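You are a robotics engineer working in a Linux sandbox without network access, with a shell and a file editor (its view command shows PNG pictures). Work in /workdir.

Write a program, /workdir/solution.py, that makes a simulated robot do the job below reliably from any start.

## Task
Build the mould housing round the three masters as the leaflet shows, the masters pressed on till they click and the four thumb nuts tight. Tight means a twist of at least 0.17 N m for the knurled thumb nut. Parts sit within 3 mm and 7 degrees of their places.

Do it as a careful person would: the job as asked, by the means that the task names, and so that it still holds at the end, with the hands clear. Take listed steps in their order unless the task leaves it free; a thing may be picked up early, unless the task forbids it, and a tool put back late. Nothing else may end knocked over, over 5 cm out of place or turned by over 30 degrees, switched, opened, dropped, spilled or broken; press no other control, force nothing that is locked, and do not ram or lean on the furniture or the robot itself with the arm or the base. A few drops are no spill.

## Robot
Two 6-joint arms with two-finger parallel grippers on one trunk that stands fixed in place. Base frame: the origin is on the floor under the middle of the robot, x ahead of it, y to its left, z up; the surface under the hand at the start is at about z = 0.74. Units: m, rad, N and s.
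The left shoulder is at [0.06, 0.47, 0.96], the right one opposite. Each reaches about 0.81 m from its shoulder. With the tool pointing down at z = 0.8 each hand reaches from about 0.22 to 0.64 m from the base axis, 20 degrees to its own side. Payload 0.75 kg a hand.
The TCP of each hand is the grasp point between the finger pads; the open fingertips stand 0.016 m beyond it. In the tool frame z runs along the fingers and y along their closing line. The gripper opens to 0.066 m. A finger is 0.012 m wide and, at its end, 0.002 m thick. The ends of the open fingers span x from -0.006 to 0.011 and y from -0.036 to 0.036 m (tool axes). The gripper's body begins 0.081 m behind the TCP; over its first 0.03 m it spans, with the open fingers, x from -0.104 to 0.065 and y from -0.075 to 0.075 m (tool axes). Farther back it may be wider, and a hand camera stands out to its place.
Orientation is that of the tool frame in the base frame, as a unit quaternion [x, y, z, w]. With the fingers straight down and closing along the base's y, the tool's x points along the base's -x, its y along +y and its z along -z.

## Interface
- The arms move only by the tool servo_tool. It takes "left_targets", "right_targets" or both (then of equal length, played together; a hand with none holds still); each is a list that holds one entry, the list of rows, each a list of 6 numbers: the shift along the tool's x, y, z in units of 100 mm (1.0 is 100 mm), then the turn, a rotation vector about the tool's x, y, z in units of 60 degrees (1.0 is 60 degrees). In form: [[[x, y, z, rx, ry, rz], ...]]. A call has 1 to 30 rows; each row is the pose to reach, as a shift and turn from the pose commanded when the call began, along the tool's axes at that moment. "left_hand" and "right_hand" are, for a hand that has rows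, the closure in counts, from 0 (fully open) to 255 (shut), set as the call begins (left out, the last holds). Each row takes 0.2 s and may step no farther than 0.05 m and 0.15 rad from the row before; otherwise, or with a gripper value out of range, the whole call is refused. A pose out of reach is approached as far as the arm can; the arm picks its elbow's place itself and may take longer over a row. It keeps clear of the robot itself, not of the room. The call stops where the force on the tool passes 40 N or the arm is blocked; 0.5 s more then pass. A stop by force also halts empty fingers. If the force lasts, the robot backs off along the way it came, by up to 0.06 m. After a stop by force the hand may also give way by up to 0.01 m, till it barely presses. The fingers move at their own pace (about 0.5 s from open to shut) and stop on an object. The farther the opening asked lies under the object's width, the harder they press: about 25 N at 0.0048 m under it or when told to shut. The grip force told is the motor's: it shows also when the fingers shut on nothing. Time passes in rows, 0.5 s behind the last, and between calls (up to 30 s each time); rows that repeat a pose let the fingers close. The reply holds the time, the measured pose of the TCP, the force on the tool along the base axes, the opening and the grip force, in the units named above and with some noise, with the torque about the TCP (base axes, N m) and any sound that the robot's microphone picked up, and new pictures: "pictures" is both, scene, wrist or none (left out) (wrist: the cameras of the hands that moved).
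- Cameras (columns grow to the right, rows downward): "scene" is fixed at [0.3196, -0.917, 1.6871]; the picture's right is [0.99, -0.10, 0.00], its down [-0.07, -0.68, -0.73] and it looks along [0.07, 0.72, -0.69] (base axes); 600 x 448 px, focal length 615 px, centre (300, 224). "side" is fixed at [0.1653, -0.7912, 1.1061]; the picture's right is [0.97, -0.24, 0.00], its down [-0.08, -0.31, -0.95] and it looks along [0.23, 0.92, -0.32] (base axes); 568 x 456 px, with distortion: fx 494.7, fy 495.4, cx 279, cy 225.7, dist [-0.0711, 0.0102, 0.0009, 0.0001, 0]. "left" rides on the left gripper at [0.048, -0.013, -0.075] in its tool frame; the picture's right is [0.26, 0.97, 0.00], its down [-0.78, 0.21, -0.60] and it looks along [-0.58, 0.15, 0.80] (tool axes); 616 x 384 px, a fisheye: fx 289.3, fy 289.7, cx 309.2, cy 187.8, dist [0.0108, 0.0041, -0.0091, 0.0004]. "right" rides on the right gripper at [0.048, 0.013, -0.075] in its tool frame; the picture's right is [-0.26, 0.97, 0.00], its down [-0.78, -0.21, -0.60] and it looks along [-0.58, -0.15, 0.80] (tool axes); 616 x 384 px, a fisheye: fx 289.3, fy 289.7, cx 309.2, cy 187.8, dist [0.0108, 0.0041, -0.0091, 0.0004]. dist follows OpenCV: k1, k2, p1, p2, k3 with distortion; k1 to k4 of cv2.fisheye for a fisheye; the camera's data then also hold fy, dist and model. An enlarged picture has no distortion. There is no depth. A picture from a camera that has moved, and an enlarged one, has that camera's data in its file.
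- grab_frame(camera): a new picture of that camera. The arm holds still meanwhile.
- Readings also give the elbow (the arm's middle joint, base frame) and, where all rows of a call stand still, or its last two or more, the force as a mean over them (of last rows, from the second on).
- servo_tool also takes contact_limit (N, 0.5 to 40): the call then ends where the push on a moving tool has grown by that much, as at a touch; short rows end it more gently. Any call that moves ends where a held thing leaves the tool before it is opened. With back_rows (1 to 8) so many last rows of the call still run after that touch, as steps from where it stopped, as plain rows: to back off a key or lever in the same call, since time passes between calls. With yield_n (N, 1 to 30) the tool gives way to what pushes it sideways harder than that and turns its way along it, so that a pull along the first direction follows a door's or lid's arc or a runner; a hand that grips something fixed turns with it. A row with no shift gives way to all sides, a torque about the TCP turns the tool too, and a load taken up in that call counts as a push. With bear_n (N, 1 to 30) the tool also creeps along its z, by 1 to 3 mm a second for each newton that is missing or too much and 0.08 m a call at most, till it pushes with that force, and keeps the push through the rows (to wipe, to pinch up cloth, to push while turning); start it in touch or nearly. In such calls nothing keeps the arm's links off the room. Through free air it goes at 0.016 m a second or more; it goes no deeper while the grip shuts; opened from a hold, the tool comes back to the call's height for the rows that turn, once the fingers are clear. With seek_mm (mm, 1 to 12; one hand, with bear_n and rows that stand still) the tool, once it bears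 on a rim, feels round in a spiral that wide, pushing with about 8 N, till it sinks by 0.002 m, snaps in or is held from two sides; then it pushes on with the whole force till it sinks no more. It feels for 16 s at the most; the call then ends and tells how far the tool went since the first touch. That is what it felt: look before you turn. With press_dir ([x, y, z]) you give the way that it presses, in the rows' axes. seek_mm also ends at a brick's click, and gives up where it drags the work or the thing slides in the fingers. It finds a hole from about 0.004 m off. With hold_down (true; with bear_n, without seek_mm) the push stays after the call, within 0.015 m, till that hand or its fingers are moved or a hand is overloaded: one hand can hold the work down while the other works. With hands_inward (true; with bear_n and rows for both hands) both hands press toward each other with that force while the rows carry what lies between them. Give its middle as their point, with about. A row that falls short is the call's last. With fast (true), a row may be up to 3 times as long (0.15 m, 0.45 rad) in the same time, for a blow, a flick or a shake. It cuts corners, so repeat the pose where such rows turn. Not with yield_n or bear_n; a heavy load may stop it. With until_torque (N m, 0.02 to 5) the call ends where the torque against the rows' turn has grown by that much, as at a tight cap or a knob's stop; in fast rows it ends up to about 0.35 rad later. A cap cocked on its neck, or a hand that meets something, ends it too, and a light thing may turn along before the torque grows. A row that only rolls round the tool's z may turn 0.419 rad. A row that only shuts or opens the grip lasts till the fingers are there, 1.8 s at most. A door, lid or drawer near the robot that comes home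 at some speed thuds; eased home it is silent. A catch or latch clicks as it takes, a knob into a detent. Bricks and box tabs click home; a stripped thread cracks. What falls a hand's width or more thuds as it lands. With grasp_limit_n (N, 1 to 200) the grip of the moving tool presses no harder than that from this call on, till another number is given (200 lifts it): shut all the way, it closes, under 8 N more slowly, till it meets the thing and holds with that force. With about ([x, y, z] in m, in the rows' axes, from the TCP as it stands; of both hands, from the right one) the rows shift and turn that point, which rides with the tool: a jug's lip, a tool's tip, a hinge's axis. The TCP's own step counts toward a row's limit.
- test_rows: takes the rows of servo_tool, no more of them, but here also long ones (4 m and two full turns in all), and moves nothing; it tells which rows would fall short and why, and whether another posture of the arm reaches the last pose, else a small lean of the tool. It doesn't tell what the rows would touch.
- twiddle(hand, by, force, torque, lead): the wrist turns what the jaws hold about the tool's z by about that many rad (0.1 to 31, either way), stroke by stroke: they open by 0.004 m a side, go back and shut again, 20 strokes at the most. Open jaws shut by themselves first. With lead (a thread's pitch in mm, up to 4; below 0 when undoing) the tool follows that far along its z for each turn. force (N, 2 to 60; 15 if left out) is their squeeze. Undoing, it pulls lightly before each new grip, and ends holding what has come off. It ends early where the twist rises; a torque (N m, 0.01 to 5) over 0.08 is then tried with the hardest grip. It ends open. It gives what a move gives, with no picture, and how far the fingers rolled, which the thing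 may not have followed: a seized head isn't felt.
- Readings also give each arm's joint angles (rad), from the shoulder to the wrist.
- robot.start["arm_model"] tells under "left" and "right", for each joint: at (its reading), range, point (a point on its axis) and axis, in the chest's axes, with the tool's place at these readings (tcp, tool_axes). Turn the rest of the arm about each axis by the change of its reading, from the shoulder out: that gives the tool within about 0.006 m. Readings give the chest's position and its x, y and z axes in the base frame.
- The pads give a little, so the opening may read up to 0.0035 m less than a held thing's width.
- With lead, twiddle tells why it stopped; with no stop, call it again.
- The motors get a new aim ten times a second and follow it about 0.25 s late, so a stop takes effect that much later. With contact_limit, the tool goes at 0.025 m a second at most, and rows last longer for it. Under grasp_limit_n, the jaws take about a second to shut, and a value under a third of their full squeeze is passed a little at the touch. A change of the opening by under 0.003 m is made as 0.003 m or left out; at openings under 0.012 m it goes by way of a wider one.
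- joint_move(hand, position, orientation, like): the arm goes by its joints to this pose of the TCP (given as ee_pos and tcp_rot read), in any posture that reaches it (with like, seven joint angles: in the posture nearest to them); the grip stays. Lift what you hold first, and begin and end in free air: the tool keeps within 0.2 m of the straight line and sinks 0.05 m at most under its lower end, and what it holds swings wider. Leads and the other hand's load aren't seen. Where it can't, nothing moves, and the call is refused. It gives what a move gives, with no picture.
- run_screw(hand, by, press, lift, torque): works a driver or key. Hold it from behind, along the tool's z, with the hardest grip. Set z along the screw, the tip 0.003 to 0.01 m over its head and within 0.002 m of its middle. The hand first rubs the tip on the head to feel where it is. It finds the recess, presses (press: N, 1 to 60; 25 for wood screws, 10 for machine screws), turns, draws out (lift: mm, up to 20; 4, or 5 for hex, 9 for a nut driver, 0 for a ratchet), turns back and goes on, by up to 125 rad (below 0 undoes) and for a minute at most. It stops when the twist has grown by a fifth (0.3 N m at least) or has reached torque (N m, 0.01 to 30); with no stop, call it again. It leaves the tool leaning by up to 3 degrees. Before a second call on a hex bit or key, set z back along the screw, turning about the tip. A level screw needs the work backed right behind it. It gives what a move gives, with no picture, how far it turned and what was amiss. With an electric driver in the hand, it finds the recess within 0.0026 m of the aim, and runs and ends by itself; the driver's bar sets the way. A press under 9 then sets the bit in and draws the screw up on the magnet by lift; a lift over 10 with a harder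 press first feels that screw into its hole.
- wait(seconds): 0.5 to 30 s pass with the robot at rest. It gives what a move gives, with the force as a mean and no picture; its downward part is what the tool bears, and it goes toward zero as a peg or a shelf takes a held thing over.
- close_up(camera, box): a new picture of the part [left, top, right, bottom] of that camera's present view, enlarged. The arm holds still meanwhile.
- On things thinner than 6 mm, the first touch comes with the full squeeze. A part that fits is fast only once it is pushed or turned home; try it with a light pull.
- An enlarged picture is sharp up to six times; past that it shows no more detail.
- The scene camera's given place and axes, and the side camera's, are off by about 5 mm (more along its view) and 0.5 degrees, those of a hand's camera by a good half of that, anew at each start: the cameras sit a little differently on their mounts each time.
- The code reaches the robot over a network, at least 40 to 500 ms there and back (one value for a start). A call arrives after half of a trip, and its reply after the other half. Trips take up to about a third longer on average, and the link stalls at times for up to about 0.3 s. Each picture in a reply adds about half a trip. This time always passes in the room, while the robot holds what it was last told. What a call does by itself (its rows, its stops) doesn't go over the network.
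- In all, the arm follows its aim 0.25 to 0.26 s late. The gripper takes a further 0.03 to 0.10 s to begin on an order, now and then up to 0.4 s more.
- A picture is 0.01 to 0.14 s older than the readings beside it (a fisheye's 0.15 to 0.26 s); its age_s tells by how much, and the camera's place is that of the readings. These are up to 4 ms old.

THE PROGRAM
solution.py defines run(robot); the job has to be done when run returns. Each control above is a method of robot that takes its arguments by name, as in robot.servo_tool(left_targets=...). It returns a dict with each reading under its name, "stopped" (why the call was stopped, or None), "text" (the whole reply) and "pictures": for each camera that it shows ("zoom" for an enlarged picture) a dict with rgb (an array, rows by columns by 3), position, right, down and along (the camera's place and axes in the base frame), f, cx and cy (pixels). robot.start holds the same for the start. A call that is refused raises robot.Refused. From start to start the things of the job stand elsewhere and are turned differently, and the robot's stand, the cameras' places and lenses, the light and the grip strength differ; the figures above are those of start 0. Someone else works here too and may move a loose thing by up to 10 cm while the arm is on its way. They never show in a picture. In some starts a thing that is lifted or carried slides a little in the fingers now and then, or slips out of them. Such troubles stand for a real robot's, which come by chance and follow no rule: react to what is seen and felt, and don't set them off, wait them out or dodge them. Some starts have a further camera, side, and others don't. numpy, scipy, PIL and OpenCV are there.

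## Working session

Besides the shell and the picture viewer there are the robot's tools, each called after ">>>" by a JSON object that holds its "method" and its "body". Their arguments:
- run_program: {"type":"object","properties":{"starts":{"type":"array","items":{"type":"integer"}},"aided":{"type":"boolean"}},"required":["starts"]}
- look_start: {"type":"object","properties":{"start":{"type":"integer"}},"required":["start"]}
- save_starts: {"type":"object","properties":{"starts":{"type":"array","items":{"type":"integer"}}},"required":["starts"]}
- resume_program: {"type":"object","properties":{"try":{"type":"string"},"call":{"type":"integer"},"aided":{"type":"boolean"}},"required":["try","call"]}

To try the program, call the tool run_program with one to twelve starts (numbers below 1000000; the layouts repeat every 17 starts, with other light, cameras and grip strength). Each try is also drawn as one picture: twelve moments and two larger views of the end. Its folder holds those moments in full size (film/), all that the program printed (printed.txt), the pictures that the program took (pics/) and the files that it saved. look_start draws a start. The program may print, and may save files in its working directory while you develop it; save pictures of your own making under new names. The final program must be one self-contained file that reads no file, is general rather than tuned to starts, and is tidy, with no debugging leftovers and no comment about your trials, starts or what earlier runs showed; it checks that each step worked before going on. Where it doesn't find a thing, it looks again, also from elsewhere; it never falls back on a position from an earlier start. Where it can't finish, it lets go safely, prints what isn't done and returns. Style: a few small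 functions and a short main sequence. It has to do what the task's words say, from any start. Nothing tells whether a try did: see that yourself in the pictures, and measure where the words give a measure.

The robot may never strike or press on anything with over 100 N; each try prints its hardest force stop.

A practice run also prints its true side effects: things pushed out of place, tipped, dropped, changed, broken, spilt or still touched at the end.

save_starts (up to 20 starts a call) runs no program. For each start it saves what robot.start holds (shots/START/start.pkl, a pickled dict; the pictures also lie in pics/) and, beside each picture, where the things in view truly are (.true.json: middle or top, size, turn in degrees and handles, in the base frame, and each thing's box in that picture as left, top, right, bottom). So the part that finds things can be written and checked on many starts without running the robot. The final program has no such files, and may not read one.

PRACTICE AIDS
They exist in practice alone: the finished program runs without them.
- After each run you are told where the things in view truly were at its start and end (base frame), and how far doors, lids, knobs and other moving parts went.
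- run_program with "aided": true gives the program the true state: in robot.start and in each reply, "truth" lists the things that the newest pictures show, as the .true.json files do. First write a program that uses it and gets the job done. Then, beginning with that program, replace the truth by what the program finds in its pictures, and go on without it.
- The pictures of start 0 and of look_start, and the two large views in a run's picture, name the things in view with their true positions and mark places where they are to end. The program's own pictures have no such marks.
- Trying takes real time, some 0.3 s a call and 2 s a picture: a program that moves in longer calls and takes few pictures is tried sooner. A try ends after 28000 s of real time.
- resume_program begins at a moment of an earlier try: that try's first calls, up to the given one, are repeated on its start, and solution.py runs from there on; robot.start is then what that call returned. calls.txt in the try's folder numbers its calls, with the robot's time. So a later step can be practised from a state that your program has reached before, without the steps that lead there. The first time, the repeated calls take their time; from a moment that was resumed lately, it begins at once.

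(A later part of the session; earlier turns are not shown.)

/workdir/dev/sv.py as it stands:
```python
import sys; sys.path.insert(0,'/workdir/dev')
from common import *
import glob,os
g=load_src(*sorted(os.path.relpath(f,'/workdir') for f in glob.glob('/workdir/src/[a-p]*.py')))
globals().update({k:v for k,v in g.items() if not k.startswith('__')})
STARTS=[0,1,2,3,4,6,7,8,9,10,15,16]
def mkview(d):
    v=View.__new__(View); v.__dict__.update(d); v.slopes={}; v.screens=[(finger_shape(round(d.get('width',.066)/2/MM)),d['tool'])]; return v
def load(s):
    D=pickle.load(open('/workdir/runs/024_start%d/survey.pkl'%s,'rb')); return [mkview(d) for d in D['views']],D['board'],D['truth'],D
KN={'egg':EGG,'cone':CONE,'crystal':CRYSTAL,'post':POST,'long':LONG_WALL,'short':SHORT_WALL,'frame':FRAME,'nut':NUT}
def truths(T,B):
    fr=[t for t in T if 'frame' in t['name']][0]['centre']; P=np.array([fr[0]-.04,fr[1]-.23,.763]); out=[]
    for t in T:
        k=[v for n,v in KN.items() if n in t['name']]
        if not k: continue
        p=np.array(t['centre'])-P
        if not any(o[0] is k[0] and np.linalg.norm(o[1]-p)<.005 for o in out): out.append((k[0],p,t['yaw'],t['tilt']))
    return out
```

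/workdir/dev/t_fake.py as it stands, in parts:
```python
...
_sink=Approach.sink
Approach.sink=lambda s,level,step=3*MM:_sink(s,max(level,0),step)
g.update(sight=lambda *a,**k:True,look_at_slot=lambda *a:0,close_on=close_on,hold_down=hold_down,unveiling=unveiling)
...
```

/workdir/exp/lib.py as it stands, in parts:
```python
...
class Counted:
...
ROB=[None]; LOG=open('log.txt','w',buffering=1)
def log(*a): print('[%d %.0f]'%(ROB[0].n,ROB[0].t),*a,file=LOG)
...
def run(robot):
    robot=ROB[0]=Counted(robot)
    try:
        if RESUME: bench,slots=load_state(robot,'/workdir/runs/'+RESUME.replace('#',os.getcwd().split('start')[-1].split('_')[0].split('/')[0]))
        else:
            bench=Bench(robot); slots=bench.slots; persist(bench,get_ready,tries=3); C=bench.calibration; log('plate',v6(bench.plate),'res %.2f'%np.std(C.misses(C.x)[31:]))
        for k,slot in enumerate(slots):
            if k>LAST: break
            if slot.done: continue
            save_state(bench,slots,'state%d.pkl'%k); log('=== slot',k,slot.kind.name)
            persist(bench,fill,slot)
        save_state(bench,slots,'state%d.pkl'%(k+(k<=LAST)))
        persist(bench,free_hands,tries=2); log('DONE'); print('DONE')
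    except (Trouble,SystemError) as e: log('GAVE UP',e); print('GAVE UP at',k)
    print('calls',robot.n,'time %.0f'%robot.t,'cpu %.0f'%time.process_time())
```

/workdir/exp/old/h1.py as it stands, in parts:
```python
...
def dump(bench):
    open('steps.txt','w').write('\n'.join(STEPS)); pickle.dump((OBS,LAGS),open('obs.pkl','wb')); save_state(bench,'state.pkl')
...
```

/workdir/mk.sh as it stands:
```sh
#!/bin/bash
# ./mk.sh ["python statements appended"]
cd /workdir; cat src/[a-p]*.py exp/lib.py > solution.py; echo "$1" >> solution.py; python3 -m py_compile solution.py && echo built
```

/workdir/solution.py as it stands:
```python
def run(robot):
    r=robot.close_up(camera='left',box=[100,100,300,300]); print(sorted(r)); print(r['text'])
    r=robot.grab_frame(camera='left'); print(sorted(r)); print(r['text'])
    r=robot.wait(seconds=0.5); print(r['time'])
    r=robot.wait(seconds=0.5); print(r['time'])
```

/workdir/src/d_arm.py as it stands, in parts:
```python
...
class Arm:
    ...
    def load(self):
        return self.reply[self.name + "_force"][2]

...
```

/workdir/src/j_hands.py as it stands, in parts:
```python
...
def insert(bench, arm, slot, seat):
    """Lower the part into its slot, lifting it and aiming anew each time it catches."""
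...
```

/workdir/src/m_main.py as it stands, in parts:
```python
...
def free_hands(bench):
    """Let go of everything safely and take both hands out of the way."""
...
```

```bash
cd /workdir && cat dev/mk_layouts.py; for r in 028_start22 028_start29 028_start30 028_start31; do python3 dev/mk_layouts.py $r; done; python3 -c "
import pickle; print(sorted(pickle.load(open('out/layouts.pkl','rb'))))"; (python3 dev/t_fake.py 10 > /tmp/f1.txt 2>&1 &  python3 dev/t_seq.py 5 12 13 14 15 16; wait; tail -20 /tmp/f1.txt)
```

```text
exec(open('/workdir/dev/sv.py').read())
f='/workdir/out/layouts.pkl'; L=pickle.load(open(f,'rb')) if os.path.exists(f) else {}
for a in sys.argv[1:]:
    if '_' in a:
        D=pickle.load(open(sorted(glob.glob('/workdir/runs/%s/survey*.pkl'%a),key=os.path.getmtime)[0],'rb')); L[int(a.split('start')[1])]=(D['board'],[t[:2] for t in D['things']])
    else:
        V,B,T,D=load(int(a)); b=Bench.__new__(Bench); b.board=b.plate=B; b.things=[]; b.arms=[]; b.blind=False; S=Survey(b); S.add(V)
        for kind,T0 in HOMES: S.accept(kind,S.fit(kind,B@T0),FAIR_MATCH)
        for kind in KIT: S.search(kind,[],lambda p:[])
        L[int(a)]=(B,[(t.kind.name,t.T) for t in b.things])
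pickle.dump(L,open(f,'wb')); print({k:len(v[1]) for k,v in L.items()})
{1: 16, 2: 16, 4: 16, 6: 16, 7: 16, 9: 16, 15: 16, 0: 16, 3: 16, 8: 16, 10: 16, 11: 16, 16: 16, 22: 16, 29: 16, 30: 16, 31: 16}
{1: 16, 2: 16, 4: 16, 6: 16, 7: 16, 9: 16, 15: 16, 0: 16, 3: 16, 8: 16, 10: 16, 11: 16, 16: 16, 22: 16, 29: 16, 30: 16, 31: 16}
{1: 16, 2: 16, 4: 16, 6: 16, 7: 16, 9: 16, 15: 16, 0: 16, 3: 16, 8: 16, 10: 16, 11: 16, 16: 16, 22: 16, 29: 16, 30: 16, 31: 16}
{1: 16, 2: 16, 4: 16, 6: 16, 7: 16, 9: 16, 15: 16, 0: 16, 3: 16, 8: 16, 10: 16, 11: 16, 16: 16, 22: 16, 29: 16, 30: 16, 31: 16}
[0, 1, 2, 3, 4, 6, 7, 8, 9, 10, 11, 15, 16, 22, 29, 30, 31]
Traceback (most recent call last):
  File "/workdir/dev/t_fake.py", line 47, in <module>
    try: fill(b,slot)
         ~~~~^^^^^^^^
  File "src/m_main.py", line 106, in fill
    slot.thing = next((thing for thing in loose(bench, slot.kind) if sits(bench, thing, slot)), None) or seat(bench, slot)
                                                                                                         ~~~~^^^^^^^^^^^^^
  File "src/m_main.py", line 89, in seat
    approach, slot.turned = carry(bench, thing, slot), 0
                            ~~~~~^^^^^^^^^^^^^^^^^^^^
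  File "src/m_main.py", line 74, in carry
    return insert(bench, arm, slot, goal)
  File "src/j_hands.py", line 286, in insert
    if approach.sink(slot.entry - (6 if nut else 4) * MM, 1.5 * MM, 0.8 * MM if nut else np.inf) and not nut:
       ~~~~~~~~~~~~~^^^^^^^^^^^^^^^^^^^^^^^^^^^^^^^^^^^^^^^^^^^^^^^^^^^^^^^^^^^^^^^^^^^^^^^^^^^^
TypeError: <lambda>() takes from 2 to 3 positional arguments but 4 were givenTraceback (most recent call last):
  File "/workdir/dev/t_seq.py", line 29, in <module>
    b=mkbench(s); t0=time.time(); print(s,' |'.join(sim(b,slot) for slot in b.slots),'%.0fs'%(time.time()-t0),flush=True)
  File "/workdir/dev/t_seq.py", line 6, in mkbench
    b=Bench(R); B=pose(np.round((L[s][0][:3,3]-(.47,.04,.763))/.05)*.05+(.47,.04,.763)); b.board=b.plate=B; b.blind=False; b.things=[Thing(K[n],B@inv(L[s][0])@T) for n,T in L[s][1]]
                                 ~^^^
KeyError: 5
```

```bash
cd /workdir && sed -i 's/Approach.sink=lambda s,level,step=3\*MM:_sink(s,max(level,0),step)/Approach.sink=lambda s,level,*a:_sink(s,max(level,0),*a)/' dev/t_fake.py && python3 - <<'E'
import pickle
L=pickle.load(open('out/layouts.pkl','rb')); L={k%17:v for k,v in L.items()}; pickle.dump(L,open('out/layouts.pkl','wb'))
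E
(python3 dev/t_fake.py 10 > /tmp/f1.txt 2>&1 &  python3 dev/t_seq.py 5 12 13 14 15 16; wait; tail -20 /tmp/f1.txt)
```

```text
5  egg(1)l15 | crys(8)l75. crys(1)l15 | cone(1)l15 | post(4)r40 | post(1)l15 | post(1)l15 | post(4)l40 | long(4)r30 | long(2)r15 | shor(6)r15>l15 | shor(1)r15 | fram(2)l0 | nut(2)r15 | nut(1)l15 | nut(2)l30 | nut(4)r40 14s
12  egg(7)l60. egg(1)l0 | crys(1)l0 | cone(11)l105. cone(7)l60. cone(1)l15 | post(2)l30 | post(1)l0 | post(1)l15 | post(0)l0 | long(6)r15>l15 | long(3)r30 | shor(3)l38 | shor(2)r30 | fram(1)l0 | nut(2)r30 | nut(3)l15 | nut(1)r15 | nut(4)l50 22s
13  nut(6)l40. egg(9)r120. egg(6)l45 | crys(7)l75. crys(1)l15 | cone(11)l75~. cone(1)l15 | post(2)r30 | post(1)l15 | post(1)l15 | post(0)l0 | long(4)r30 | long(2)r15 | shor(6)r15>l15 | shor(1)r15 | fram(2)l0 | nut(2)r15 | nut(1)l15 | nut(1)r15 | nut(3)r30 14s
14  egg(7)r75. egg(1)l0 | crys(1)l0 | cone(7)l60. cone(1)l15 | post(2)l30 | post(1)l0 | post(1)l15 | post(4)l40 | long(6)r15>l15 | long(3)r30 | shor(3)l38 | shor(2)r30 | fram(1)l0 | nut(2)l30 | nut(5)r15. nut(1)l0 | nut(1)r15 | nut(6)r40. nut(0)l0 12s
15  egg(7)l45 | crys(8)r45. crys(1)l15 | cone(1)l15 | post(3)r30 | post(1)l15 | post(1)l15 | post(8)l50 | long(4)r30 | long(2)r15 | shor(6)r15>l15 | shor(1)r15 | fram(2)l0 | nut(1)r15 | nut(1)l15 | nut(1)r15 | nut(4)r30 14s
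16  nut(10)l30~. egg(1)l15 | crys(2)l15 | cone(10)r75. cone(3)l30 | post(7)l40* | post(2)l15 | post(2)l30 | post(4)l40 | long(11)r30>l38 | long(10)r38~>l15 | shor(6)r15>l15 | shor(9)r15>l38 | fram(2)l15 | nut(4)l40 | nut(2)l15 | nut(2)r30 | nut(8)r130. nut(4)l40 17s
10 slot 11 calls 491 time 762
   unveil 30   nut right span 47 pace 8 turned 2286 time 337
   unveil 25   nut left span 117 pace 12 turned 2293 time 143
   unveil 0   nut right span 92 pace 9 turned 2274 time 217
   unveil 5   nut left span 167 pace 23 turned 2291 time 95
10 slot 15 calls 976 time 1813
peak MB 190.456 now 140.928 :	   92524 kB
RssFile:
```

```bash
cd /workdir && python3 - <<'E'
import sys; sys.path.insert(0,'dev'); from ed import *
sub('exp/lib.py',"    except (Trouble,SystemError) as e: log('GAVE UP',e); print('GAVE UP at',k)\n","    except (Trouble,SystemError) as e:\n        log('GAVE UP',e); print('GAVE UP at',k)\n        with contextlib.suppress(Trouble): free_hands(bench)\n")
sub('exp/lib.py',"    robot=ROB[0]=Counted(robot)\n","    robot=ROB[0]=Counted(robot); k=-1\n")
E
./mk.sh "MAXTROUBLE=6" && rm -rf out/src_032 && cp -r src out/src_032
df -h /workdir | tail -1
```

```text
built
/dev/vda        252G  8.2G   73G  11% /
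```

>>> {"method": "run_program", "body": {"starts": [46,47,48,49,51,53,54,56,57,61,62,67]}}

```text
start 46: the program ran to its end; ended at 2465 s after 1936 calls; force stops 0; side effects: none; picture: runs/032_start46/film.png
truly, at the start (base frame, m): slotted corner post middle [0.342, 0.355, 0.775], turned -112.0 degrees; slotted corner post middle [0.302, 0.266, 0.775], turned -163.0 degrees; slotted corner post middle [0.297, 0.329, 0.775], turned -15.0 degrees; slotted corner post middle [0.429, 0.446, 0.764], turned 114.0 degrees; long acrylic wall middle [0.55, -0.135, 0.773], turned -90.0 degrees; long acrylic wall middle [0.495, -0.135, 0.773], turned -90.0 degrees; short acrylic wall middle [0.44, -0.135, 0.773], turned -90.0 degrees; short acrylic wall middle [0.385, -0.135, 0.773], turned -90.0 degrees; black clamp frame middle [0.51, 0.32, 0.766], turned -90.0 degrees; orange egg master middle [0.36, -0.005, 0.762], turned 157.0 degrees; purple crystal master middle [0.335, 0.19, 0.769], turned -90.0 degrees; red cone master middle [0.381, 0.139, 0.759], turned 55.0 degrees; knurled thumb nut middle [0.582, 0.098, 0.757], turned 22.0 degrees; knurled thumb nut middle [0.277, -0.072, 0.751], turned -72.0 degrees; knurled thumb nut middle [0.478, -0.234, 0.757], turned -139.0 degrees; knurled thumb nut middle [0.292, -0.14, 0.757], turned -5.0 degrees
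truly, at the end (base frame, m): slotted corner post middle [0.417, 0.012, 0.784], turned 8.0 degrees; slotted corner post middle [0.485, 0.172, 0.784], turned 8.0 degrees; slotted corner post middle [0.506, 0.024, 0.784], turned -82.0 degrees; slotted corner post middle [0.395, 0.16, 0.784], turned 97.0 degrees; long acrylic wall middle [0.407, 0.085, 0.785], turned -81.0 degrees; long acrylic wall middle [0.495, 0.098, 0.785], turned 98.0 degrees; short acrylic wall middle [0.461, 0.019, 0.785], turned -172.0 degrees; short acrylic wall middle [0.441, 0.165, 0.785], turned 8.0 degrees; black clamp frame middle [0.45, 0.092, 0.811], turned -82.0 degrees; orange egg master middle [0.445, 0.131, 0.78], turned -122.0 degrees; purple crystal master middle [0.451, 0.092, 0.781], turned 158.0 degrees; red cone master middle [0.457, 0.052, 0.781], turned -81.0 degrees; knurled thumb nut middle [0.506, 0.024, 0.82], turned 90.0 degrees; knurled thumb nut middle [0.275, -0.072, 0.75], turned -74.0 degrees; knurled thumb nut middle [0.478, -0.234, 0.757], turned -139.0 degrees; knurled thumb nut middle [0.485, 0.172, 0.82], turned -104.0 degrees
Mishap: the base plate is not found
Mishap: the base plate is not found
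Mishap: no clear way for the right arm
Mishap: the left arm was stopped on its way
Mishap: the left arm was stopped on its way
Mishap: the left arm was stopped on its way
Mishap: the nut is not seen on its stud
GAVE UP at 13
calls 1936 time 2465 cpu 121

start 47: the program ran to its end; ended at 1372 s after 1087 calls; force stops 1, the hardest at 40 N; side effects: none; picture: runs/032_start47/film.png
truly, at the start (base frame, m): slotted corner post middle [0.286, 0.14, 0.775], turned -114.0 degrees; slotted corner post middle [0.396, 0.37, 0.775], turned 160.0 degrees; slotted corner post middle [0.272, 0.288, 0.764], turned 180.0 degrees; slotted corner post middle [0.288, 0.353, 0.775], turned -162.0 degrees; long acrylic wall middle [0.55, -0.185, 0.773], turned -90.0 degrees; long acrylic wall middle [0.495, -0.185, 0.773], turned -90.0 degrees; short acrylic wall middle [0.44, -0.185, 0.773], turned -90.0 degrees; short acrylic wall middle [0.385, -0.185, 0.773], turned -90.0 degrees; black clamp frame middle [0.51, 0.27, 0.766], turned -90.0 degrees; orange egg master middle [0.374, -0.027, 0.762], turned 34.0 degrees; purple crystal master middle [0.355, 0.13, 0.762], turned -9.0 degrees; red cone master middle [0.369, 0.063, 0.759], turned 89.0 degrees; knurled thumb nut middle [0.294, -0.083, 0.757], turned -63.0 degrees; knurled thumb nut middle [0.575, 0.012, 0.757], turned -48.0 degrees; knurled thumb nut middle [0.517, -0.289, 0.757], turned -34.0 degrees; knurled thumb nut middle [0.434, -0.316, 0.746], turned 172.0 degrees
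truly, at the end (base frame, m): slotted corner post middle [0.514, -0.036, 0.784], turned 180.0 degrees; slotted corner post middle [0.424, 0.114, 0.784], turned 90.0 degrees; slotted corner post middle [0.424, -0.036, 0.784], turned -90.0 degrees; slotted corner post middle [0.515, 0.113, 0.784], turned -1.0 degrees; long acrylic wall middle [0.423, 0.039, 0.785], turned -90.0 degrees; long acrylic wall middle [0.515, 0.039, 0.785], turned -91.0 degrees; short acrylic wall middle [0.469, -0.035, 0.785], turned -180.0 degrees; short acrylic wall middle [0.47, 0.114, 0.785], turned -180.0 degrees; black clamp frame middle [0.47, 0.039, 0.811], turned -90.0 degrees; orange egg master middle [0.469, 0.079, 0.78], turned -173.0 degrees; purple crystal master middle [0.469, 0.039, 0.781], turned -31.0 degrees; red cone master middle [0.469, -0.001, 0.781], turned 93.0 degrees; knurled thumb nut middle [0.294, -0.083, 0.757], turned -64.0 degrees; knurled thumb nut middle [0.327, 0.204, 0.757], turned -127.0 degrees; knurled thumb nut middle [0.517, -0.289, 0.757], turned -34.0 degrees; knurled thumb nut middle [0.514, -0.036, 0.822], turned -44.0 degrees
Mishap: the right arm was stopped at the nut
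Mishap: the left arm was stopped on its way
Mishap: the left arm was stopped on its way
Mishap: the left arm was stopped on its way
Mishap: the left arm was stopped on its way
GAVE UP at 12
calls 1087 time 1372 cpu 56

start 48: the program ran to its end; ended at 3291 s after 2606 calls; force stops 0; side effects: none; picture: runs/032_start48/film.png
truly, at the start (base frame, m): slotted corner post middle [0.566, 0.198, 0.775], turned 108.0 degrees; slotted corner post middle [0.39, 0.284, 0.775], turned 69.0 degrees; slotted corner post middle [0.334, 0.478, 0.752], turned -17.0 degrees; slotted corner post middle [0.328, 0.239, 0.775], turned -3.0 degrees; long acrylic wall middle [0.55, -0.135, 0.773], turned -90.0 degrees; long acrylic wall middle [0.495, -0.135, 0.773], turned -90.0 degrees; short acrylic wall middle [0.44, -0.135, 0.773], turned -90.0 degrees; short acrylic wall middle [0.385, -0.135, 0.773], turned -90.0 degrees; black clamp frame middle [0.51, 0.32, 0.766], turned -90.0 degrees; orange egg master middle [0.347, -0.008, 0.762], turned -111.0 degrees; purple crystal master middle [0.335, 0.19, 0.769], turned -90.0 degrees; red cone master middle [0.355, 0.139, 0.759], turned -144.0 degrees; knurled thumb nut middle [0.296, 0.03, 0.757], turned -81.0 degrees; knurled thumb nut middle [0.6, -0.079, 0.746], turned -168.0 degrees; knurled thumb nut middle [0.376, -0.226, 0.757], turned -16.0 degrees; knurled thumb nut middle [0.366, -0.288, 0.746], turned -144.0 degrees
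truly, at the end (base frame, m): slotted corner post middle [0.391, -0.006, 0.784], turned 85.0 degrees; slotted corner post middle [0.481, -0.013, 0.784], turned 85.0 degrees; slotted corner post middle [0.403, 0.145, 0.784], turned -5.0 degrees; slotted corner post middle [0.493, 0.137, 0.784], turned 175.0 degrees; long acrylic wall middle [0.398, 0.07, 0.785], turned -95.0 degrees; long acrylic wall middle [0.487, 0.062, 0.785], turned -94.0 degrees; short acrylic wall middle [0.435, -0.01, 0.785], turned 175.0 degrees; short acrylic wall middle [0.447, 0.14, 0.785], turned -5.0 degrees; black clamp frame middle [0.441, 0.066, 0.811], turned -95.0 degrees; orange egg master middle [0.445, 0.105, 0.78], turned 144.0 degrees; purple crystal master middle [0.442, 0.065, 0.781], turned 85.0 degrees; red cone master middle [0.438, 0.025, 0.781], turned 0.0 degrees; knurled thumb nut middle [0.48, -0.013, 0.82], turned -116.0 degrees; knurled thumb nut middle [0.391, -0.006, 0.825], turned -68.0 degrees; knurled thumb nut middle [0.311, -0.042, 0.763], turned -151.0 degrees; knurled thumb nut middle [0.493, 0.136, 0.82], turned 43.0 degrees
Mishap: the egg does not go in
Mishap: no clear way for the left arm
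Mishap: no clear way for the left arm
Mishap: no clear way for the left arm
Mishap: the base plate is not where it was
Mishap: the nut is not seen in its place
Mishap: the right arm was stopped
GAVE UP at 14
calls 2606 time 3290 cpu 142

start 49: the program ran to its end; ended at 1671 s after 1390 calls; force stops 0; side effects: none; picture: runs/032_start49/film.png
truly, at the start (base frame, m): slotted corner post middle [0.373, 0.308, 0.775], turned -110.0 degrees; slotted corner post middle [0.294, 0.159, 0.775], turned -172.0 degrees; slotted corner post middle [0.62, 0.068, 0.752], turned -92.0 degrees; slotted corner post middle [0.296, 0.246, 0.775], turned -145.0 degrees; long acrylic wall middle [0.55, -0.185, 0.773], turned -90.0 degrees; long acrylic wall middle [0.495, -0.185, 0.773], turned -90.0 degrees; short acrylic wall middle [0.44, -0.185, 0.773], turned -90.0 degrees; short acrylic wall middle [0.385, -0.185, 0.773], turned -90.0 degrees; black clamp frame middle [0.51, 0.27, 0.766], turned -90.0 degrees; orange egg master middle [0.367, -0.058, 0.763], turned 123.0 degrees; purple crystal master middle [0.371, 0.119, 0.762], turned -75.0 degrees; red cone master middle [0.335, 0.08, 0.769], turned -90.0 degrees; knurled thumb nut middle [0.598, -0.125, 0.746], turned -158.0 degrees; knurled thumb nut middle [0.294, -0.013, 0.757], turned -48.0 degrees; knurled thumb nut middle [0.518, -0.297, 0.757], turned -37.0 degrees; knurled thumb nut middle [0.332, -0.335, 0.746], turned 42.0 degrees
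truly, at the end (base frame, m): slotted corner post middle [0.422, 0.113, 0.784], turned 0.0 degrees; slotted corner post middle [0.513, -0.036, 0.784], turned 90.0 degrees; slotted corner post middle [0.512, 0.113, 0.784], turned -180.0 degrees; slotted corner post middle [0.422, -0.037, 0.784], turned -1.0 degrees; long acrylic wall middle [0.423, 0.038, 0.785], turned -90.0 degrees; long acrylic wall middle [0.513, 0.039, 0.785], turned -90.0 degrees; short acrylic wall middle [0.467, -0.036, 0.785], turned -180.0 degrees; short acrylic wall middle [0.468, 0.113, 0.785], turned -180.0 degrees; black clamp frame middle [0.467, 0.039, 0.811], turned -90.0 degrees; orange egg master middle [0.467, 0.079, 0.78], turned -51.0 degrees; purple crystal master middle [0.467, 0.039, 0.781], turned 150.0 degrees; red cone master middle [0.467, -0.001, 0.781], turned -42.0 degrees; knurled thumb nut middle [0.422, 0.113, 0.82], turned 109.0 degrees; knurled thumb nut middle [0.512, 0.114, 0.82], turned 52.0 degrees; knurled thumb nut middle [0.422, -0.037, 0.82], turned -102.0 degrees; knurled thumb nut middle [0.512, -0.036, 0.82], turned 121.0 degrees
DONE
calls 1390 time 1671 cpu 59

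start 51: the program ran to its end; ended at 1549 s after 1301 calls; force stops 1, the hardest at 49 N; side effects: none; picture: runs/032_start51/film.png
truly, at the start (base frame, m): slotted corner post middle [0.373, 0.266, 0.775], turned -26.0 degrees; slotted corner post middle [0.422, 0.323, 0.775], turned -89.0 degrees; slotted corner post middle [0.337, 0.173, 0.775], turned -44.0 degrees; slotted corner post middle [0.256, 0.027, 0.752], turned 28.0 degrees; long acrylic wall middle [0.55, -0.185, 0.773], turned -90.0 degrees; long acrylic wall middle [0.495, -0.185, 0.773], turned -90.0 degrees; short acrylic wall middle [0.44, -0.185, 0.773], turned -90.0 degrees; short acrylic wall middle [0.385, -0.185, 0.773], turned -90.0 degrees; black clamp frame middle [0.51, 0.27, 0.766], turned -90.0 degrees; orange egg master middle [0.339, -0.024, 0.762], turned -140.0 degrees; purple crystal master middle [0.363, 0.125, 0.762], turned -96.0 degrees; red cone master middle [0.375, 0.028, 0.759], turned -31.0 degrees; knurled thumb nut middle [0.441, -0.086, 0.757], turned -24.0 degrees; knurled thumb nut middle [0.38, -0.097, 0.757], turned 117.0 degrees; knurled thumb nut middle [0.487, -0.296, 0.757], turned 159.0 degrees; knurled thumb nut middle [0.364, -0.339, 0.746], turned -122.0 degrees
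truly, at the end (base frame, m): slotted corner post middle [0.339, 0.249, 0.784], turned -24.0 degrees; slotted corner post middle [0.44, 0.107, 0.784], turned 156.0 degrees; slotted corner post middle [0.476, 0.189, 0.784], turned 66.0 degrees; slotted corner post middle [0.303, 0.167, 0.784], turned -24.0 degrees; long acrylic wall middle [0.373, 0.137, 0.785], turned -24.0 degrees; long acrylic wall middle [0.408, 0.22, 0.785], turned -24.0 degrees; short acrylic wall middle [0.458, 0.149, 0.785], turned -113.0 degrees; short acrylic wall middle [0.321, 0.208, 0.785], turned -113.0 degrees; black clamp frame middle [0.39, 0.179, 0.811], turned -24.0 degrees; orange egg master middle [0.352, 0.194, 0.78], turned 15.0 degrees; purple crystal master middle [0.389, 0.178, 0.781], turned -84.0 degrees; red cone master middle [0.426, 0.162, 0.781], turned -61.0 degrees; knurled thumb nut middle [0.442, -0.086, 0.757], turned -23.0 degrees; knurled thumb nut middle [0.338, 0.249, 0.825], turned -127.0 degrees; knurled thumb nut middle [0.488, -0.296, 0.757], turned 159.0 degrees; knurled thumb nut middle [0.476, 0.189, 0.82], turned 141.0 degrees
Mishap: the base plate is not where it was
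Mishap: the base plate is not where it was
Mishap: the base plate is not where it was
Mishap: the base plate is not where it was
Mishap: the base plate is not where it was
GAVE UP at 13
calls 1301 time 1549 cpu 67

start 53: the program ran to its end; ended at 2085 s after 1630 calls; force stops 0; side effects: none; picture: runs/032_start53/film.png
truly, at the start (base frame, m): slotted corner post middle [0.349, 0.282, 0.775], turned -162.0 degrees; slotted corner post middle [0.433, 0.38, 0.775], turned 40.0 degrees; slotted corner post middle [0.353, 0.373, 0.775], turned 99.0 degrees; slotted corner post middle [0.473, 0.277, 0.775], turned -123.0 degrees; long acrylic wall middle [0.6, -0.085, 0.773], turned -90.0 degrees; long acrylic wall middle [0.545, -0.085, 0.773], turned -90.0 degrees; short acrylic wall middle [0.49, -0.085, 0.773], turned -90.0 degrees; short acrylic wall middle [0.435, -0.085, 0.773], turned -90.0 degrees; black clamp frame middle [0.56, 0.37, 0.766], turned -90.0 degrees; orange egg master middle [0.406, 0.103, 0.762], turned -168.0 degrees; purple crystal master middle [0.385, 0.24, 0.769], turned -90.0 degrees; red cone master middle [0.412, 0.154, 0.759], turned 145.0 degrees; knurled thumb nut middle [0.634, 0.153, 0.757], turned 147.0 degrees; knurled thumb nut middle [0.327, -0.051, 0.751], turned -61.0 degrees; knurled thumb nut middle [0.457, -0.188, 0.757], turned -139.0 degrees; knurled thumb nut middle [0.571, -0.184, 0.757], turned -155.0 degrees
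truly, at the end (base frame, m): slotted corner post middle [0.554, 0.217, 0.784], turned 92.0 degrees; slotted corner post middle [0.47, 0.063, 0.784], turned -179.0 degrees; slotted corner post middle [0.561, 0.066, 0.784], turned 2.0 degrees; slotted corner post middle [0.465, 0.213, 0.784], turned -88.0 degrees; long acrylic wall middle [0.468, 0.138, 0.785], turned 92.0 degrees; long acrylic wall middle [0.557, 0.141, 0.785], turned 93.0 degrees; short acrylic wall middle [0.516, 0.064, 0.785], turned -178.0 degrees; short acrylic wall middle [0.509, 0.214, 0.785], turned 3.0 degrees; black clamp frame middle [0.511, 0.139, 0.811], turned -88.0 degrees; orange egg master middle [0.511, 0.18, 0.78], turned -144.0 degrees; purple crystal master middle [0.512, 0.14, 0.781], turned 151.0 degrees; red cone master middle [0.514, 0.1, 0.781], turned 99.0 degrees; knurled thumb nut middle [0.56, 0.066, 0.82], turned -131.0 degrees; knurled thumb nut middle [0.555, 0.216, 0.82], turned -45.0 degrees; knurled thumb nut middle [0.47, 0.063, 0.82], turned -142.0 degrees; knurled thumb nut middle [0.465, 0.213, 0.82], turned -10.0 degrees
DONE
calls 1630 time 2085 cpu 78

start 54: the program ran to its end; ended at 1336 s after 1024 calls; force stops 1, the hardest at 40 N; side effects: none; picture: runs/032_start54/film.png
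truly, at the start (base frame, m): slotted corner post middle [0.535, 0.431, 0.752], turned -7.0 degrees; slotted corner post middle [0.403, 0.249, 0.775], turned -35.0 degrees; slotted corner post middle [0.438, 0.421, 0.752], turned -166.0 degrees; slotted corner post middle [0.301, -0.02, 0.752], turned -173.0 degrees; long acrylic wall middle [0.6, -0.185, 0.773], turned -90.0 degrees; long acrylic wall middle [0.545, -0.185, 0.773], turned -90.0 degrees; short acrylic wall middle [0.49, -0.185, 0.773], turned -90.0 degrees; short acrylic wall middle [0.435, -0.185, 0.773], turned -90.0 degrees; black clamp frame middle [0.56, 0.27, 0.766], turned -90.0 degrees; orange egg master middle [0.385, 0.02, 0.768], turned -90.0 degrees; purple crystal master middle [0.403, 0.095, 0.762], turned -105.0 degrees; red cone master middle [0.426, -0.035, 0.759], turned -97.0 degrees; knurled thumb nut middle [0.623, -0.083, 0.757], turned -76.0 degrees; knurled thumb nut middle [0.347, -0.17, 0.757], turned -142.0 degrees; knurled thumb nut middle [0.394, -0.289, 0.757], turned -1.0 degrees; knurled thumb nut middle [0.459, -0.281, 0.757], turned 32.0 degrees
truly, at the end (base frame, m): slotted corner post middle [0.47, -0.032, 0.784], turned 88.0 degrees; slotted corner post middle [0.561, -0.033, 0.784], turned -1.0 degrees; slotted corner post middle [0.564, 0.116, 0.784], turned -91.0 degrees; slotted corner post middle [0.473, 0.118, 0.784], turned 177.0 degrees; long acrylic wall middle [0.472, 0.044, 0.785], turned -91.0 degrees; long acrylic wall middle [0.563, 0.042, 0.785], turned 89.0 degrees; short acrylic wall middle [0.516, -0.033, 0.785], turned 179.0 degrees; short acrylic wall middle [0.519, 0.116, 0.785], turned 179.0 degrees; black clamp frame middle [0.518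, 0.042, 0.811], turned -91.0 degrees; orange egg master middle [0.518, 0.082, 0.78], turned -77.0 degrees; purple crystal master middle [0.517, 0.042, 0.781], turned -151.0 degrees; red cone master middle [0.516, 0.002, 0.781], turned 122.0 degrees; knurled thumb nut middle [0.623, -0.083, 0.757], turned -76.0 degrees; knurled thumb nut middle [0.347, -0.17, 0.757], turned -142.0 degrees; knurled thumb nut middle [0.56, -0.034, 0.823], turned 104.0 degrees; knurled thumb nut middle [0.459, -0.281, 0.757], turned 32.0 degrees
Mishap: the right arm was stopped at the nut
Mishap: the left arm was stopped on its way
Mishap: the left arm was stopped on its way
Mishap: the left arm was stopped on its way
Mishap: the left arm was stopped on its way
GAVE UP at 12
calls 1024 time 1336 cpu 77

start 56: the program ran to its end; ended at 2625 s after 2009 calls; force stops 0; side effects: none; picture: runs/032_start56/film.png
truly, at the start (base frame, m): slotted corner post middle [0.367, 0.268, 0.775], turned 154.0 degrees; slotted corner post middle [0.292, 0.23, 0.775], turned 177.0 degrees; slotted corner post middle [0.311, 0.42, 0.752], turned -179.0 degrees; slotted corner post middle [0.304, 0.182, 0.775], turned -175.0 degrees; long acrylic wall middle [0.55, -0.185, 0.773], turned -90.0 degrees; long acrylic wall middle [0.495, -0.185, 0.773], turned -90.0 degrees; short acrylic wall middle [0.44, -0.185, 0.773], turned -90.0 degrees; short acrylic wall middle [0.385, -0.185, 0.773], turned -90.0 degrees; black clamp frame middle [0.51, 0.27, 0.766], turned -90.0 degrees; orange egg master middle [0.335, 0.02, 0.768], turned -90.0 degrees; purple crystal master middle [0.371, 0.137, 0.762], turned -35.0 degrees; red cone master middle [0.335, 0.08, 0.769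], turned -90.0 degrees; knurled thumb nut middle [0.315, -0.022, 0.757], turned -150.0 degrees; knurled thumb nut middle [0.275, 0.06, 0.749], turned 131.0 degrees; knurled thumb nut middle [0.416, -0.287, 0.757], turned -134.0 degrees; knurled thumb nut middle [0.293, -0.321, 0.752], turned 179.0 degrees
truly, at the end (base frame, m): slotted corner post middle [0.427, -0.029, 0.784], turned 5.0 degrees; slotted corner post middle [0.505, 0.126, 0.784], turned 4.0 degrees; slotted corner post middle [0.416, 0.121, 0.784], turned -176.0 degrees; slotted corner post middle [0.516, -0.023, 0.784], turned 92.0 degrees; long acrylic wall middle [0.422, 0.045, 0.785], turned -86.0 degrees; long acrylic wall middle [0.512, 0.051, 0.785], turned -86.0 degrees; short acrylic wall middle [0.461, 0.123, 0.785], turned 4.0 degrees; short acrylic wall middle [0.472, -0.025, 0.785], turned -176.0 degrees; black clamp frame middle [0.466, 0.048, 0.811], turned -86.0 degrees; orange egg master middle [0.463, 0.088, 0.78], turned -41.0 degrees; purple crystal master middle [0.466, 0.048, 0.781], turned 154.0 degrees; red cone master middle [0.469, 0.008, 0.781], turned 152.0 degrees; knurled thumb nut middle [0.505, 0.126, 0.82], turned 136.0 degrees; knurled thumb nut middle [0.274, 0.06, 0.749], turned 136.0 degrees; knurled thumb nut middle [0.516, -0.023, 0.82], turned 66.0 degrees; knurled thumb nut middle [0.426, -0.03, 0.82], turned 172.0 degrees
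Mishap: the cone is not where it was
Mishap: the cone is not seen in its place
Mishap: no clear way for the left arm
Mishap: the left arm was stopped
Mishap: no nut is found
Mishap: no nut is found
Mishap: no nut is found
GAVE UP at 15
calls 2009 time 2625 cpu 217

start 57: the program ran to its end; ended at 1267 s after 1034 calls; force stops 1, the hardest at 49 N; side effects: none; picture: runs/032_start57/film.png
truly, at the start (base frame, m): slotted corner post middle [0.303, 0.218, 0.775], turned 106.0 degrees; slotted corner post middle [0.306, 0.123, 0.775], turned 128.0 degrees; slotted corner post middle [0.63, 0.208, 0.752], turned 84.0 degrees; slotted corner post middle [0.291, 0.358, 0.775], turned 57.0 degrees; long acrylic wall middle [0.55, -0.185, 0.773], turned -90.0 degrees; long acrylic wall middle [0.495, -0.185, 0.773], turned -90.0 degrees; short acrylic wall middle [0.44, -0.185, 0.773], turned -90.0 degrees; short acrylic wall middle [0.385, -0.185, 0.773], turned -90.0 degrees; black clamp frame middle [0.51, 0.27, 0.766], turned -90.0 degrees; orange egg master middle [0.335, 0.02, 0.768], turned -90.0 degrees; purple crystal master middle [0.367, -0.053, 0.762], turned 56.0 degrees; red cone master middle [0.335, 0.08, 0.769], turned -90.0 degrees; knurled thumb nut middle [0.408, 0.222, 0.757], turned 136.0 degrees; knurled thumb nut middle [0.315, -0.188, 0.757], turned -8.0 degrees; knurled thumb nut middle [0.328, -0.344, 0.746], turned -24.0 degrees; knurled thumb nut middle [0.402, -0.276, 0.757], turned -37.0 degrees
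truly, at the end (base frame, m): slotted corner post middle [0.426, -0.036, 0.784], turned -90.0 degrees; slotted corner post middle [0.516, -0.036, 0.784], turned 90.0 degrees; slotted corner post middle [0.426, 0.114, 0.784], turned 179.0 degrees; slotted corner post middle [0.516, 0.113, 0.784], turned -90.0 degrees; long acrylic wall middle [0.426, 0.039, 0.785], turned -90.0 degrees; long acrylic wall middle [0.516, 0.038, 0.785], turned -90.0 degrees; short acrylic wall middle [0.471, 0.114, 0.785], turned 179.0 degrees; short acrylic wall middle [0.471, -0.035, 0.785], turned -180.0 degrees; black clamp frame middle [0.471, 0.039, 0.811], turned -91.0 degrees; orange egg master middle [0.471, 0.079, 0.78], turned 180.0 degrees; purple crystal master middle [0.471, 0.039, 0.781], turned -151.0 degrees; red cone master middle [0.471, -0.001, 0.781], turned 128.0 degrees; knurled thumb nut middle [0.408, 0.222, 0.757], turned 136.0 degrees; knurled thumb nut middle [0.515, -0.037, 0.824], turned 178.0 degrees; knurled thumb nut middle [0.328, -0.344, 0.746], turned -24.0 degrees; knurled thumb nut middle [0.402, -0.276, 0.757], turned -37.0 degrees
Mishap: the egg is not seen in its place
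Mishap: the nut is not seen on its stud
Mishap: the right arm was stopped at the nut
Mishap: the left arm was stopped on its way
Mishap: the left arm was stopped on its way
Mishap: the left arm was stopped on its way
GAVE UP at 12
calls 1034 time 1267 cpu 83

start 61: the program ran to its end; ended at 1969 s after 1215 calls; force stops 1, the hardest at 40 N; side effects: none; picture: runs/032_start61/film.png
truly, at the start (base frame, m): slotted corner post middle [0.429, 0.287, 0.775], turned 68.0 degrees; slotted corner post middle [0.365, 0.237, 0.764], turned 160.0 degrees; slotted corner post middle [0.429, 0.422, 0.775], turned 147.0 degrees; slotted corner post middle [0.463, 0.471, 0.752], turned -153.0 degrees; long acrylic wall middle [0.65, -0.135, 0.773], turned -90.0 degrees; long acrylic wall middle [0.595, -0.135, 0.773], turned -90.0 degrees; short acrylic wall middle [0.54, -0.135, 0.773], turned -90.0 degrees; short acrylic wall middle [0.485, -0.135, 0.773], turned -90.0 degrees; black clamp frame middle [0.61, 0.32, 0.766], turned -90.0 degrees; orange egg master middle [0.441, 0.027, 0.763], turned -76.0 degrees; purple crystal master middle [0.438, 0.085, 0.762], turned -78.0 degrees; red cone master middle [0.435, 0.13, 0.769], turned -90.0 degrees; knurled thumb nut middle [0.393, 0.001, 0.757], turned -31.0 degrees; knurled thumb nut middle [0.45, -0.098, 0.757], turned 81.0 degrees; knurled thumb nut middle [0.509, -0.295, 0.746], turned 7.0 degrees; knurled thumb nut middle [0.451, -0.222, 0.757], turned 158.0 degrees
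truly, at the end (base frame, m): slotted corner post middle [0.521, 0.017, 0.784], turned 179.0 degrees; slotted corner post middle [0.612, 0.016, 0.784], turned 89.0 degrees; slotted corner post middle [0.613, 0.166, 0.784], turned 89.0 degrees; slotted corner post middle [0.523, 0.168, 0.784], turned -91.0 degrees; long acrylic wall middle [0.523, 0.092, 0.785], turned 89.0 degrees; long acrylic wall middle [0.613, 0.091, 0.785], turned 89.0 degrees; short acrylic wall middle [0.567, 0.016, 0.785], turned 179.0 degrees; short acrylic wall middle [0.568, 0.167, 0.785], turned 179.0 degrees; black clamp frame middle [0.566, 0.093, 0.811], turned -90.0 degrees; orange egg master middle [0.568, 0.132, 0.78], turned -136.0 degrees; purple crystal master middle [0.567, 0.092, 0.781], turned -32.0 degrees; red cone master middle [0.566, 0.052, 0.781], turned -45.0 degrees; knurled thumb nut middle [0.611, 0.017, 0.824], turned -45.0 degrees; knurled thumb nut middle [0.45, -0.097, 0.757], turned 81.0 degrees; knurled thumb nut middle [0.509, -0.295, 0.746], turned 7.0 degrees; knurled thumb nut middle [0.451, -0.221, 0.757], turned 158.0 degrees
Mishap: the post is not where it was
Mishap: the nut is beside its stud
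Mishap: the right hand has lost the nut
Mishap: the right arm was stopped at the nut
Mishap: the left arm was stopped on its way
Mishap: the left arm was stopped on its way
GAVE UP at 12
calls 1215 time 1969 cpu 96

start 62: the program ran to its end; ended at 1847 s after 1489 calls; force stops 0; side effects: none; picture: runs/032_start62/film.png
truly, at the start (base frame, m): slotted corner post middle [0.325, 0.248, 0.775], turned 75.0 degrees; slotted corner post middle [0.384, 0.332, 0.775], turned 51.0 degrees; slotted corner post middle [0.493, 0.41, 0.752], turned -100.0 degrees; slotted corner post middle [0.422, 0.433, 0.752], turned -171.0 degrees; long acrylic wall middle [0.55, -0.185, 0.773], turned -90.0 degrees; long acrylic wall middle [0.495, -0.185, 0.773], turned -90.0 degrees; short acrylic wall middle [0.44, -0.185, 0.773], turned -90.0 degrees; short acrylic wall middle [0.385, -0.185, 0.773], turned -90.0 degrees; black clamp frame middle [0.51, 0.27, 0.766], turned -90.0 degrees; orange egg master middle [0.349, 0.02, 0.762], turned 151.0 degrees; purple crystal master middle [0.335, 0.14, 0.769], turned -90.0 degrees; red cone master middle [0.355, 0.051, 0.759], turned -124.0 degrees; knurled thumb nut middle [0.391, 0.171, 0.757], turned 41.0 degrees; knurled thumb nut middle [0.601, -0.25, 0.746], turned -10.0 degrees; knurled thumb nut middle [0.303, -0.213, 0.757], turned 1.0 degrees; knurled thumb nut middle [0.397, -0.253, 0.757], turned -65.0 degrees
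truly, at the end (base frame, m): slotted corner post middle [0.504, -0.038, 0.784], turned 88.0 degrees; slotted corner post middle [0.508, 0.111, 0.784], turned 178.0 degrees; slotted corner post middle [0.418, 0.113, 0.784], turned -2.0 degrees; slotted corner post middle [0.414, -0.036, 0.784], turned -92.0 degrees; long acrylic wall middle [0.416, 0.039, 0.785], turned -92.0 degrees; long acrylic wall middle [0.506, 0.036, 0.785], turned -92.0 degrees; short acrylic wall middle [0.459, -0.037, 0.785], turned 179.0 degrees; short acrylic wall middle [0.463, 0.111, 0.785], turned 178.0 degrees; black clamp frame middle [0.461, 0.037, 0.811], turned -92.0 degrees; orange egg master middle [0.461, 0.078, 0.78], turned -30.0 degrees; purple crystal master middle [0.46, 0.038, 0.781], turned -33.0 degrees; red cone master middle [0.459, -0.002, 0.781], turned 178.0 degrees; knurled thumb nut middle [0.507, 0.111, 0.82], turned -58.0 degrees; knurled thumb nut middle [0.417, 0.114, 0.82], turned -82.0 degrees; knurled thumb nut middle [0.503, -0.039, 0.82], turned 51.0 degrees; knurled thumb nut middle [0.413, -0.036, 0.82], turned 128.0 degrees
Mishap: the nut is not where it was
DONE
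calls 1489 time 1847 cpu 81

start 67: the program ran to its end; ended at 2343 s after 1543 calls; force stops 1, the hardest at 40 N; side effects: none; picture: runs/032_start67/film.png
truly, at the start (base frame, m): slotted corner post middle [0.463, 0.266, 0.775], turned 27.0 degrees; slotted corner post middle [0.435, 0.482, 0.752], turned -99.0 degrees; slotted corner post middle [0.502, 0.424, 0.775], turned -18.0 degrees; slotted corner post middle [0.425, 0.325, 0.775], turned 106.0 degrees; long acrylic wall middle [0.65, -0.135, 0.773], turned -90.0 degrees; long acrylic wall middle [0.595, -0.135, 0.773], turned -90.0 degrees; short acrylic wall middle [0.54, -0.135, 0.773], turned -90.0 degrees; short acrylic wall middle [0.485, -0.135, 0.773], turned -90.0 degrees; black clamp frame middle [0.61, 0.32, 0.766], turned -90.0 degrees; orange egg master middle [0.435, 0.07, 0.768], turned -90.0 degrees; purple crystal master middle [0.435, 0.19, 0.769], turned -90.0 degrees; red cone master middle [0.478, -0.001, 0.759], turned -63.0 degrees; knurled thumb nut middle [0.666, 0.129, 0.757], turned -105.0 degrees; knurled thumb nut middle [0.396, 0.071, 0.757], turned -5.0 degrees; knurled thumb nut middle [0.462, -0.277, 0.746], turned 132.0 degrees; knurled thumb nut middle [0.602, -0.262, 0.752], turned -17.0 degrees
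truly, at the end (base frame, m): slotted corner post middle [0.509, 0.016, 0.784], turned -4.0 degrees; slotted corner post middle [0.52, 0.166, 0.784], turned 85.0 degrees; slotted corner post middle [0.61, 0.159, 0.784], turned -96.0 degrees; slotted corner post middle [0.598, 0.01, 0.784], turned -4.0 degrees; long acrylic wall middle [0.515, 0.09, 0.785], turned 86.0 degrees; long acrylic wall middle [0.604, 0.084, 0.785], turned 86.0 degrees; short acrylic wall middle [0.554, 0.013, 0.785], turned 176.0 degrees; short acrylic wall middle [0.565, 0.163, 0.785], turned 176.0 degrees; black clamp frame middle [0.559, 0.088, 0.811], turned -95.0 degrees; orange egg master middle [0.562, 0.128, 0.78], turned -83.0 degrees; purple crystal master middle [0.559, 0.088, 0.781], turned -35.0 degrees; red cone master middle [0.556, 0.048, 0.781], turned 145.0 degrees; knurled thumb nut middle [0.598, 0.01, 0.82], turned 11.0 degrees; knurled thumb nut middle [0.396, 0.071, 0.757], turned -5.0 degrees; knurled thumb nut middle [0.462, -0.277, 0.746], turned 132.0 degrees; knurled thumb nut middle [0.602, -0.262, 0.752], turned -17.0 degrees
Mishap: the left arm was stopped on its way
Mishap: no clear way for the left arm
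Mishap: the base plate is not where it was
Mishap: the right arm was stopped at the nut
Mishap: the left arm was stopped on its way
Mishap: the left arm was stopped on its way
Mishap: the left arm was stopped on its way
GAVE UP at 12
calls 1543 time 2343 cpu 107
```

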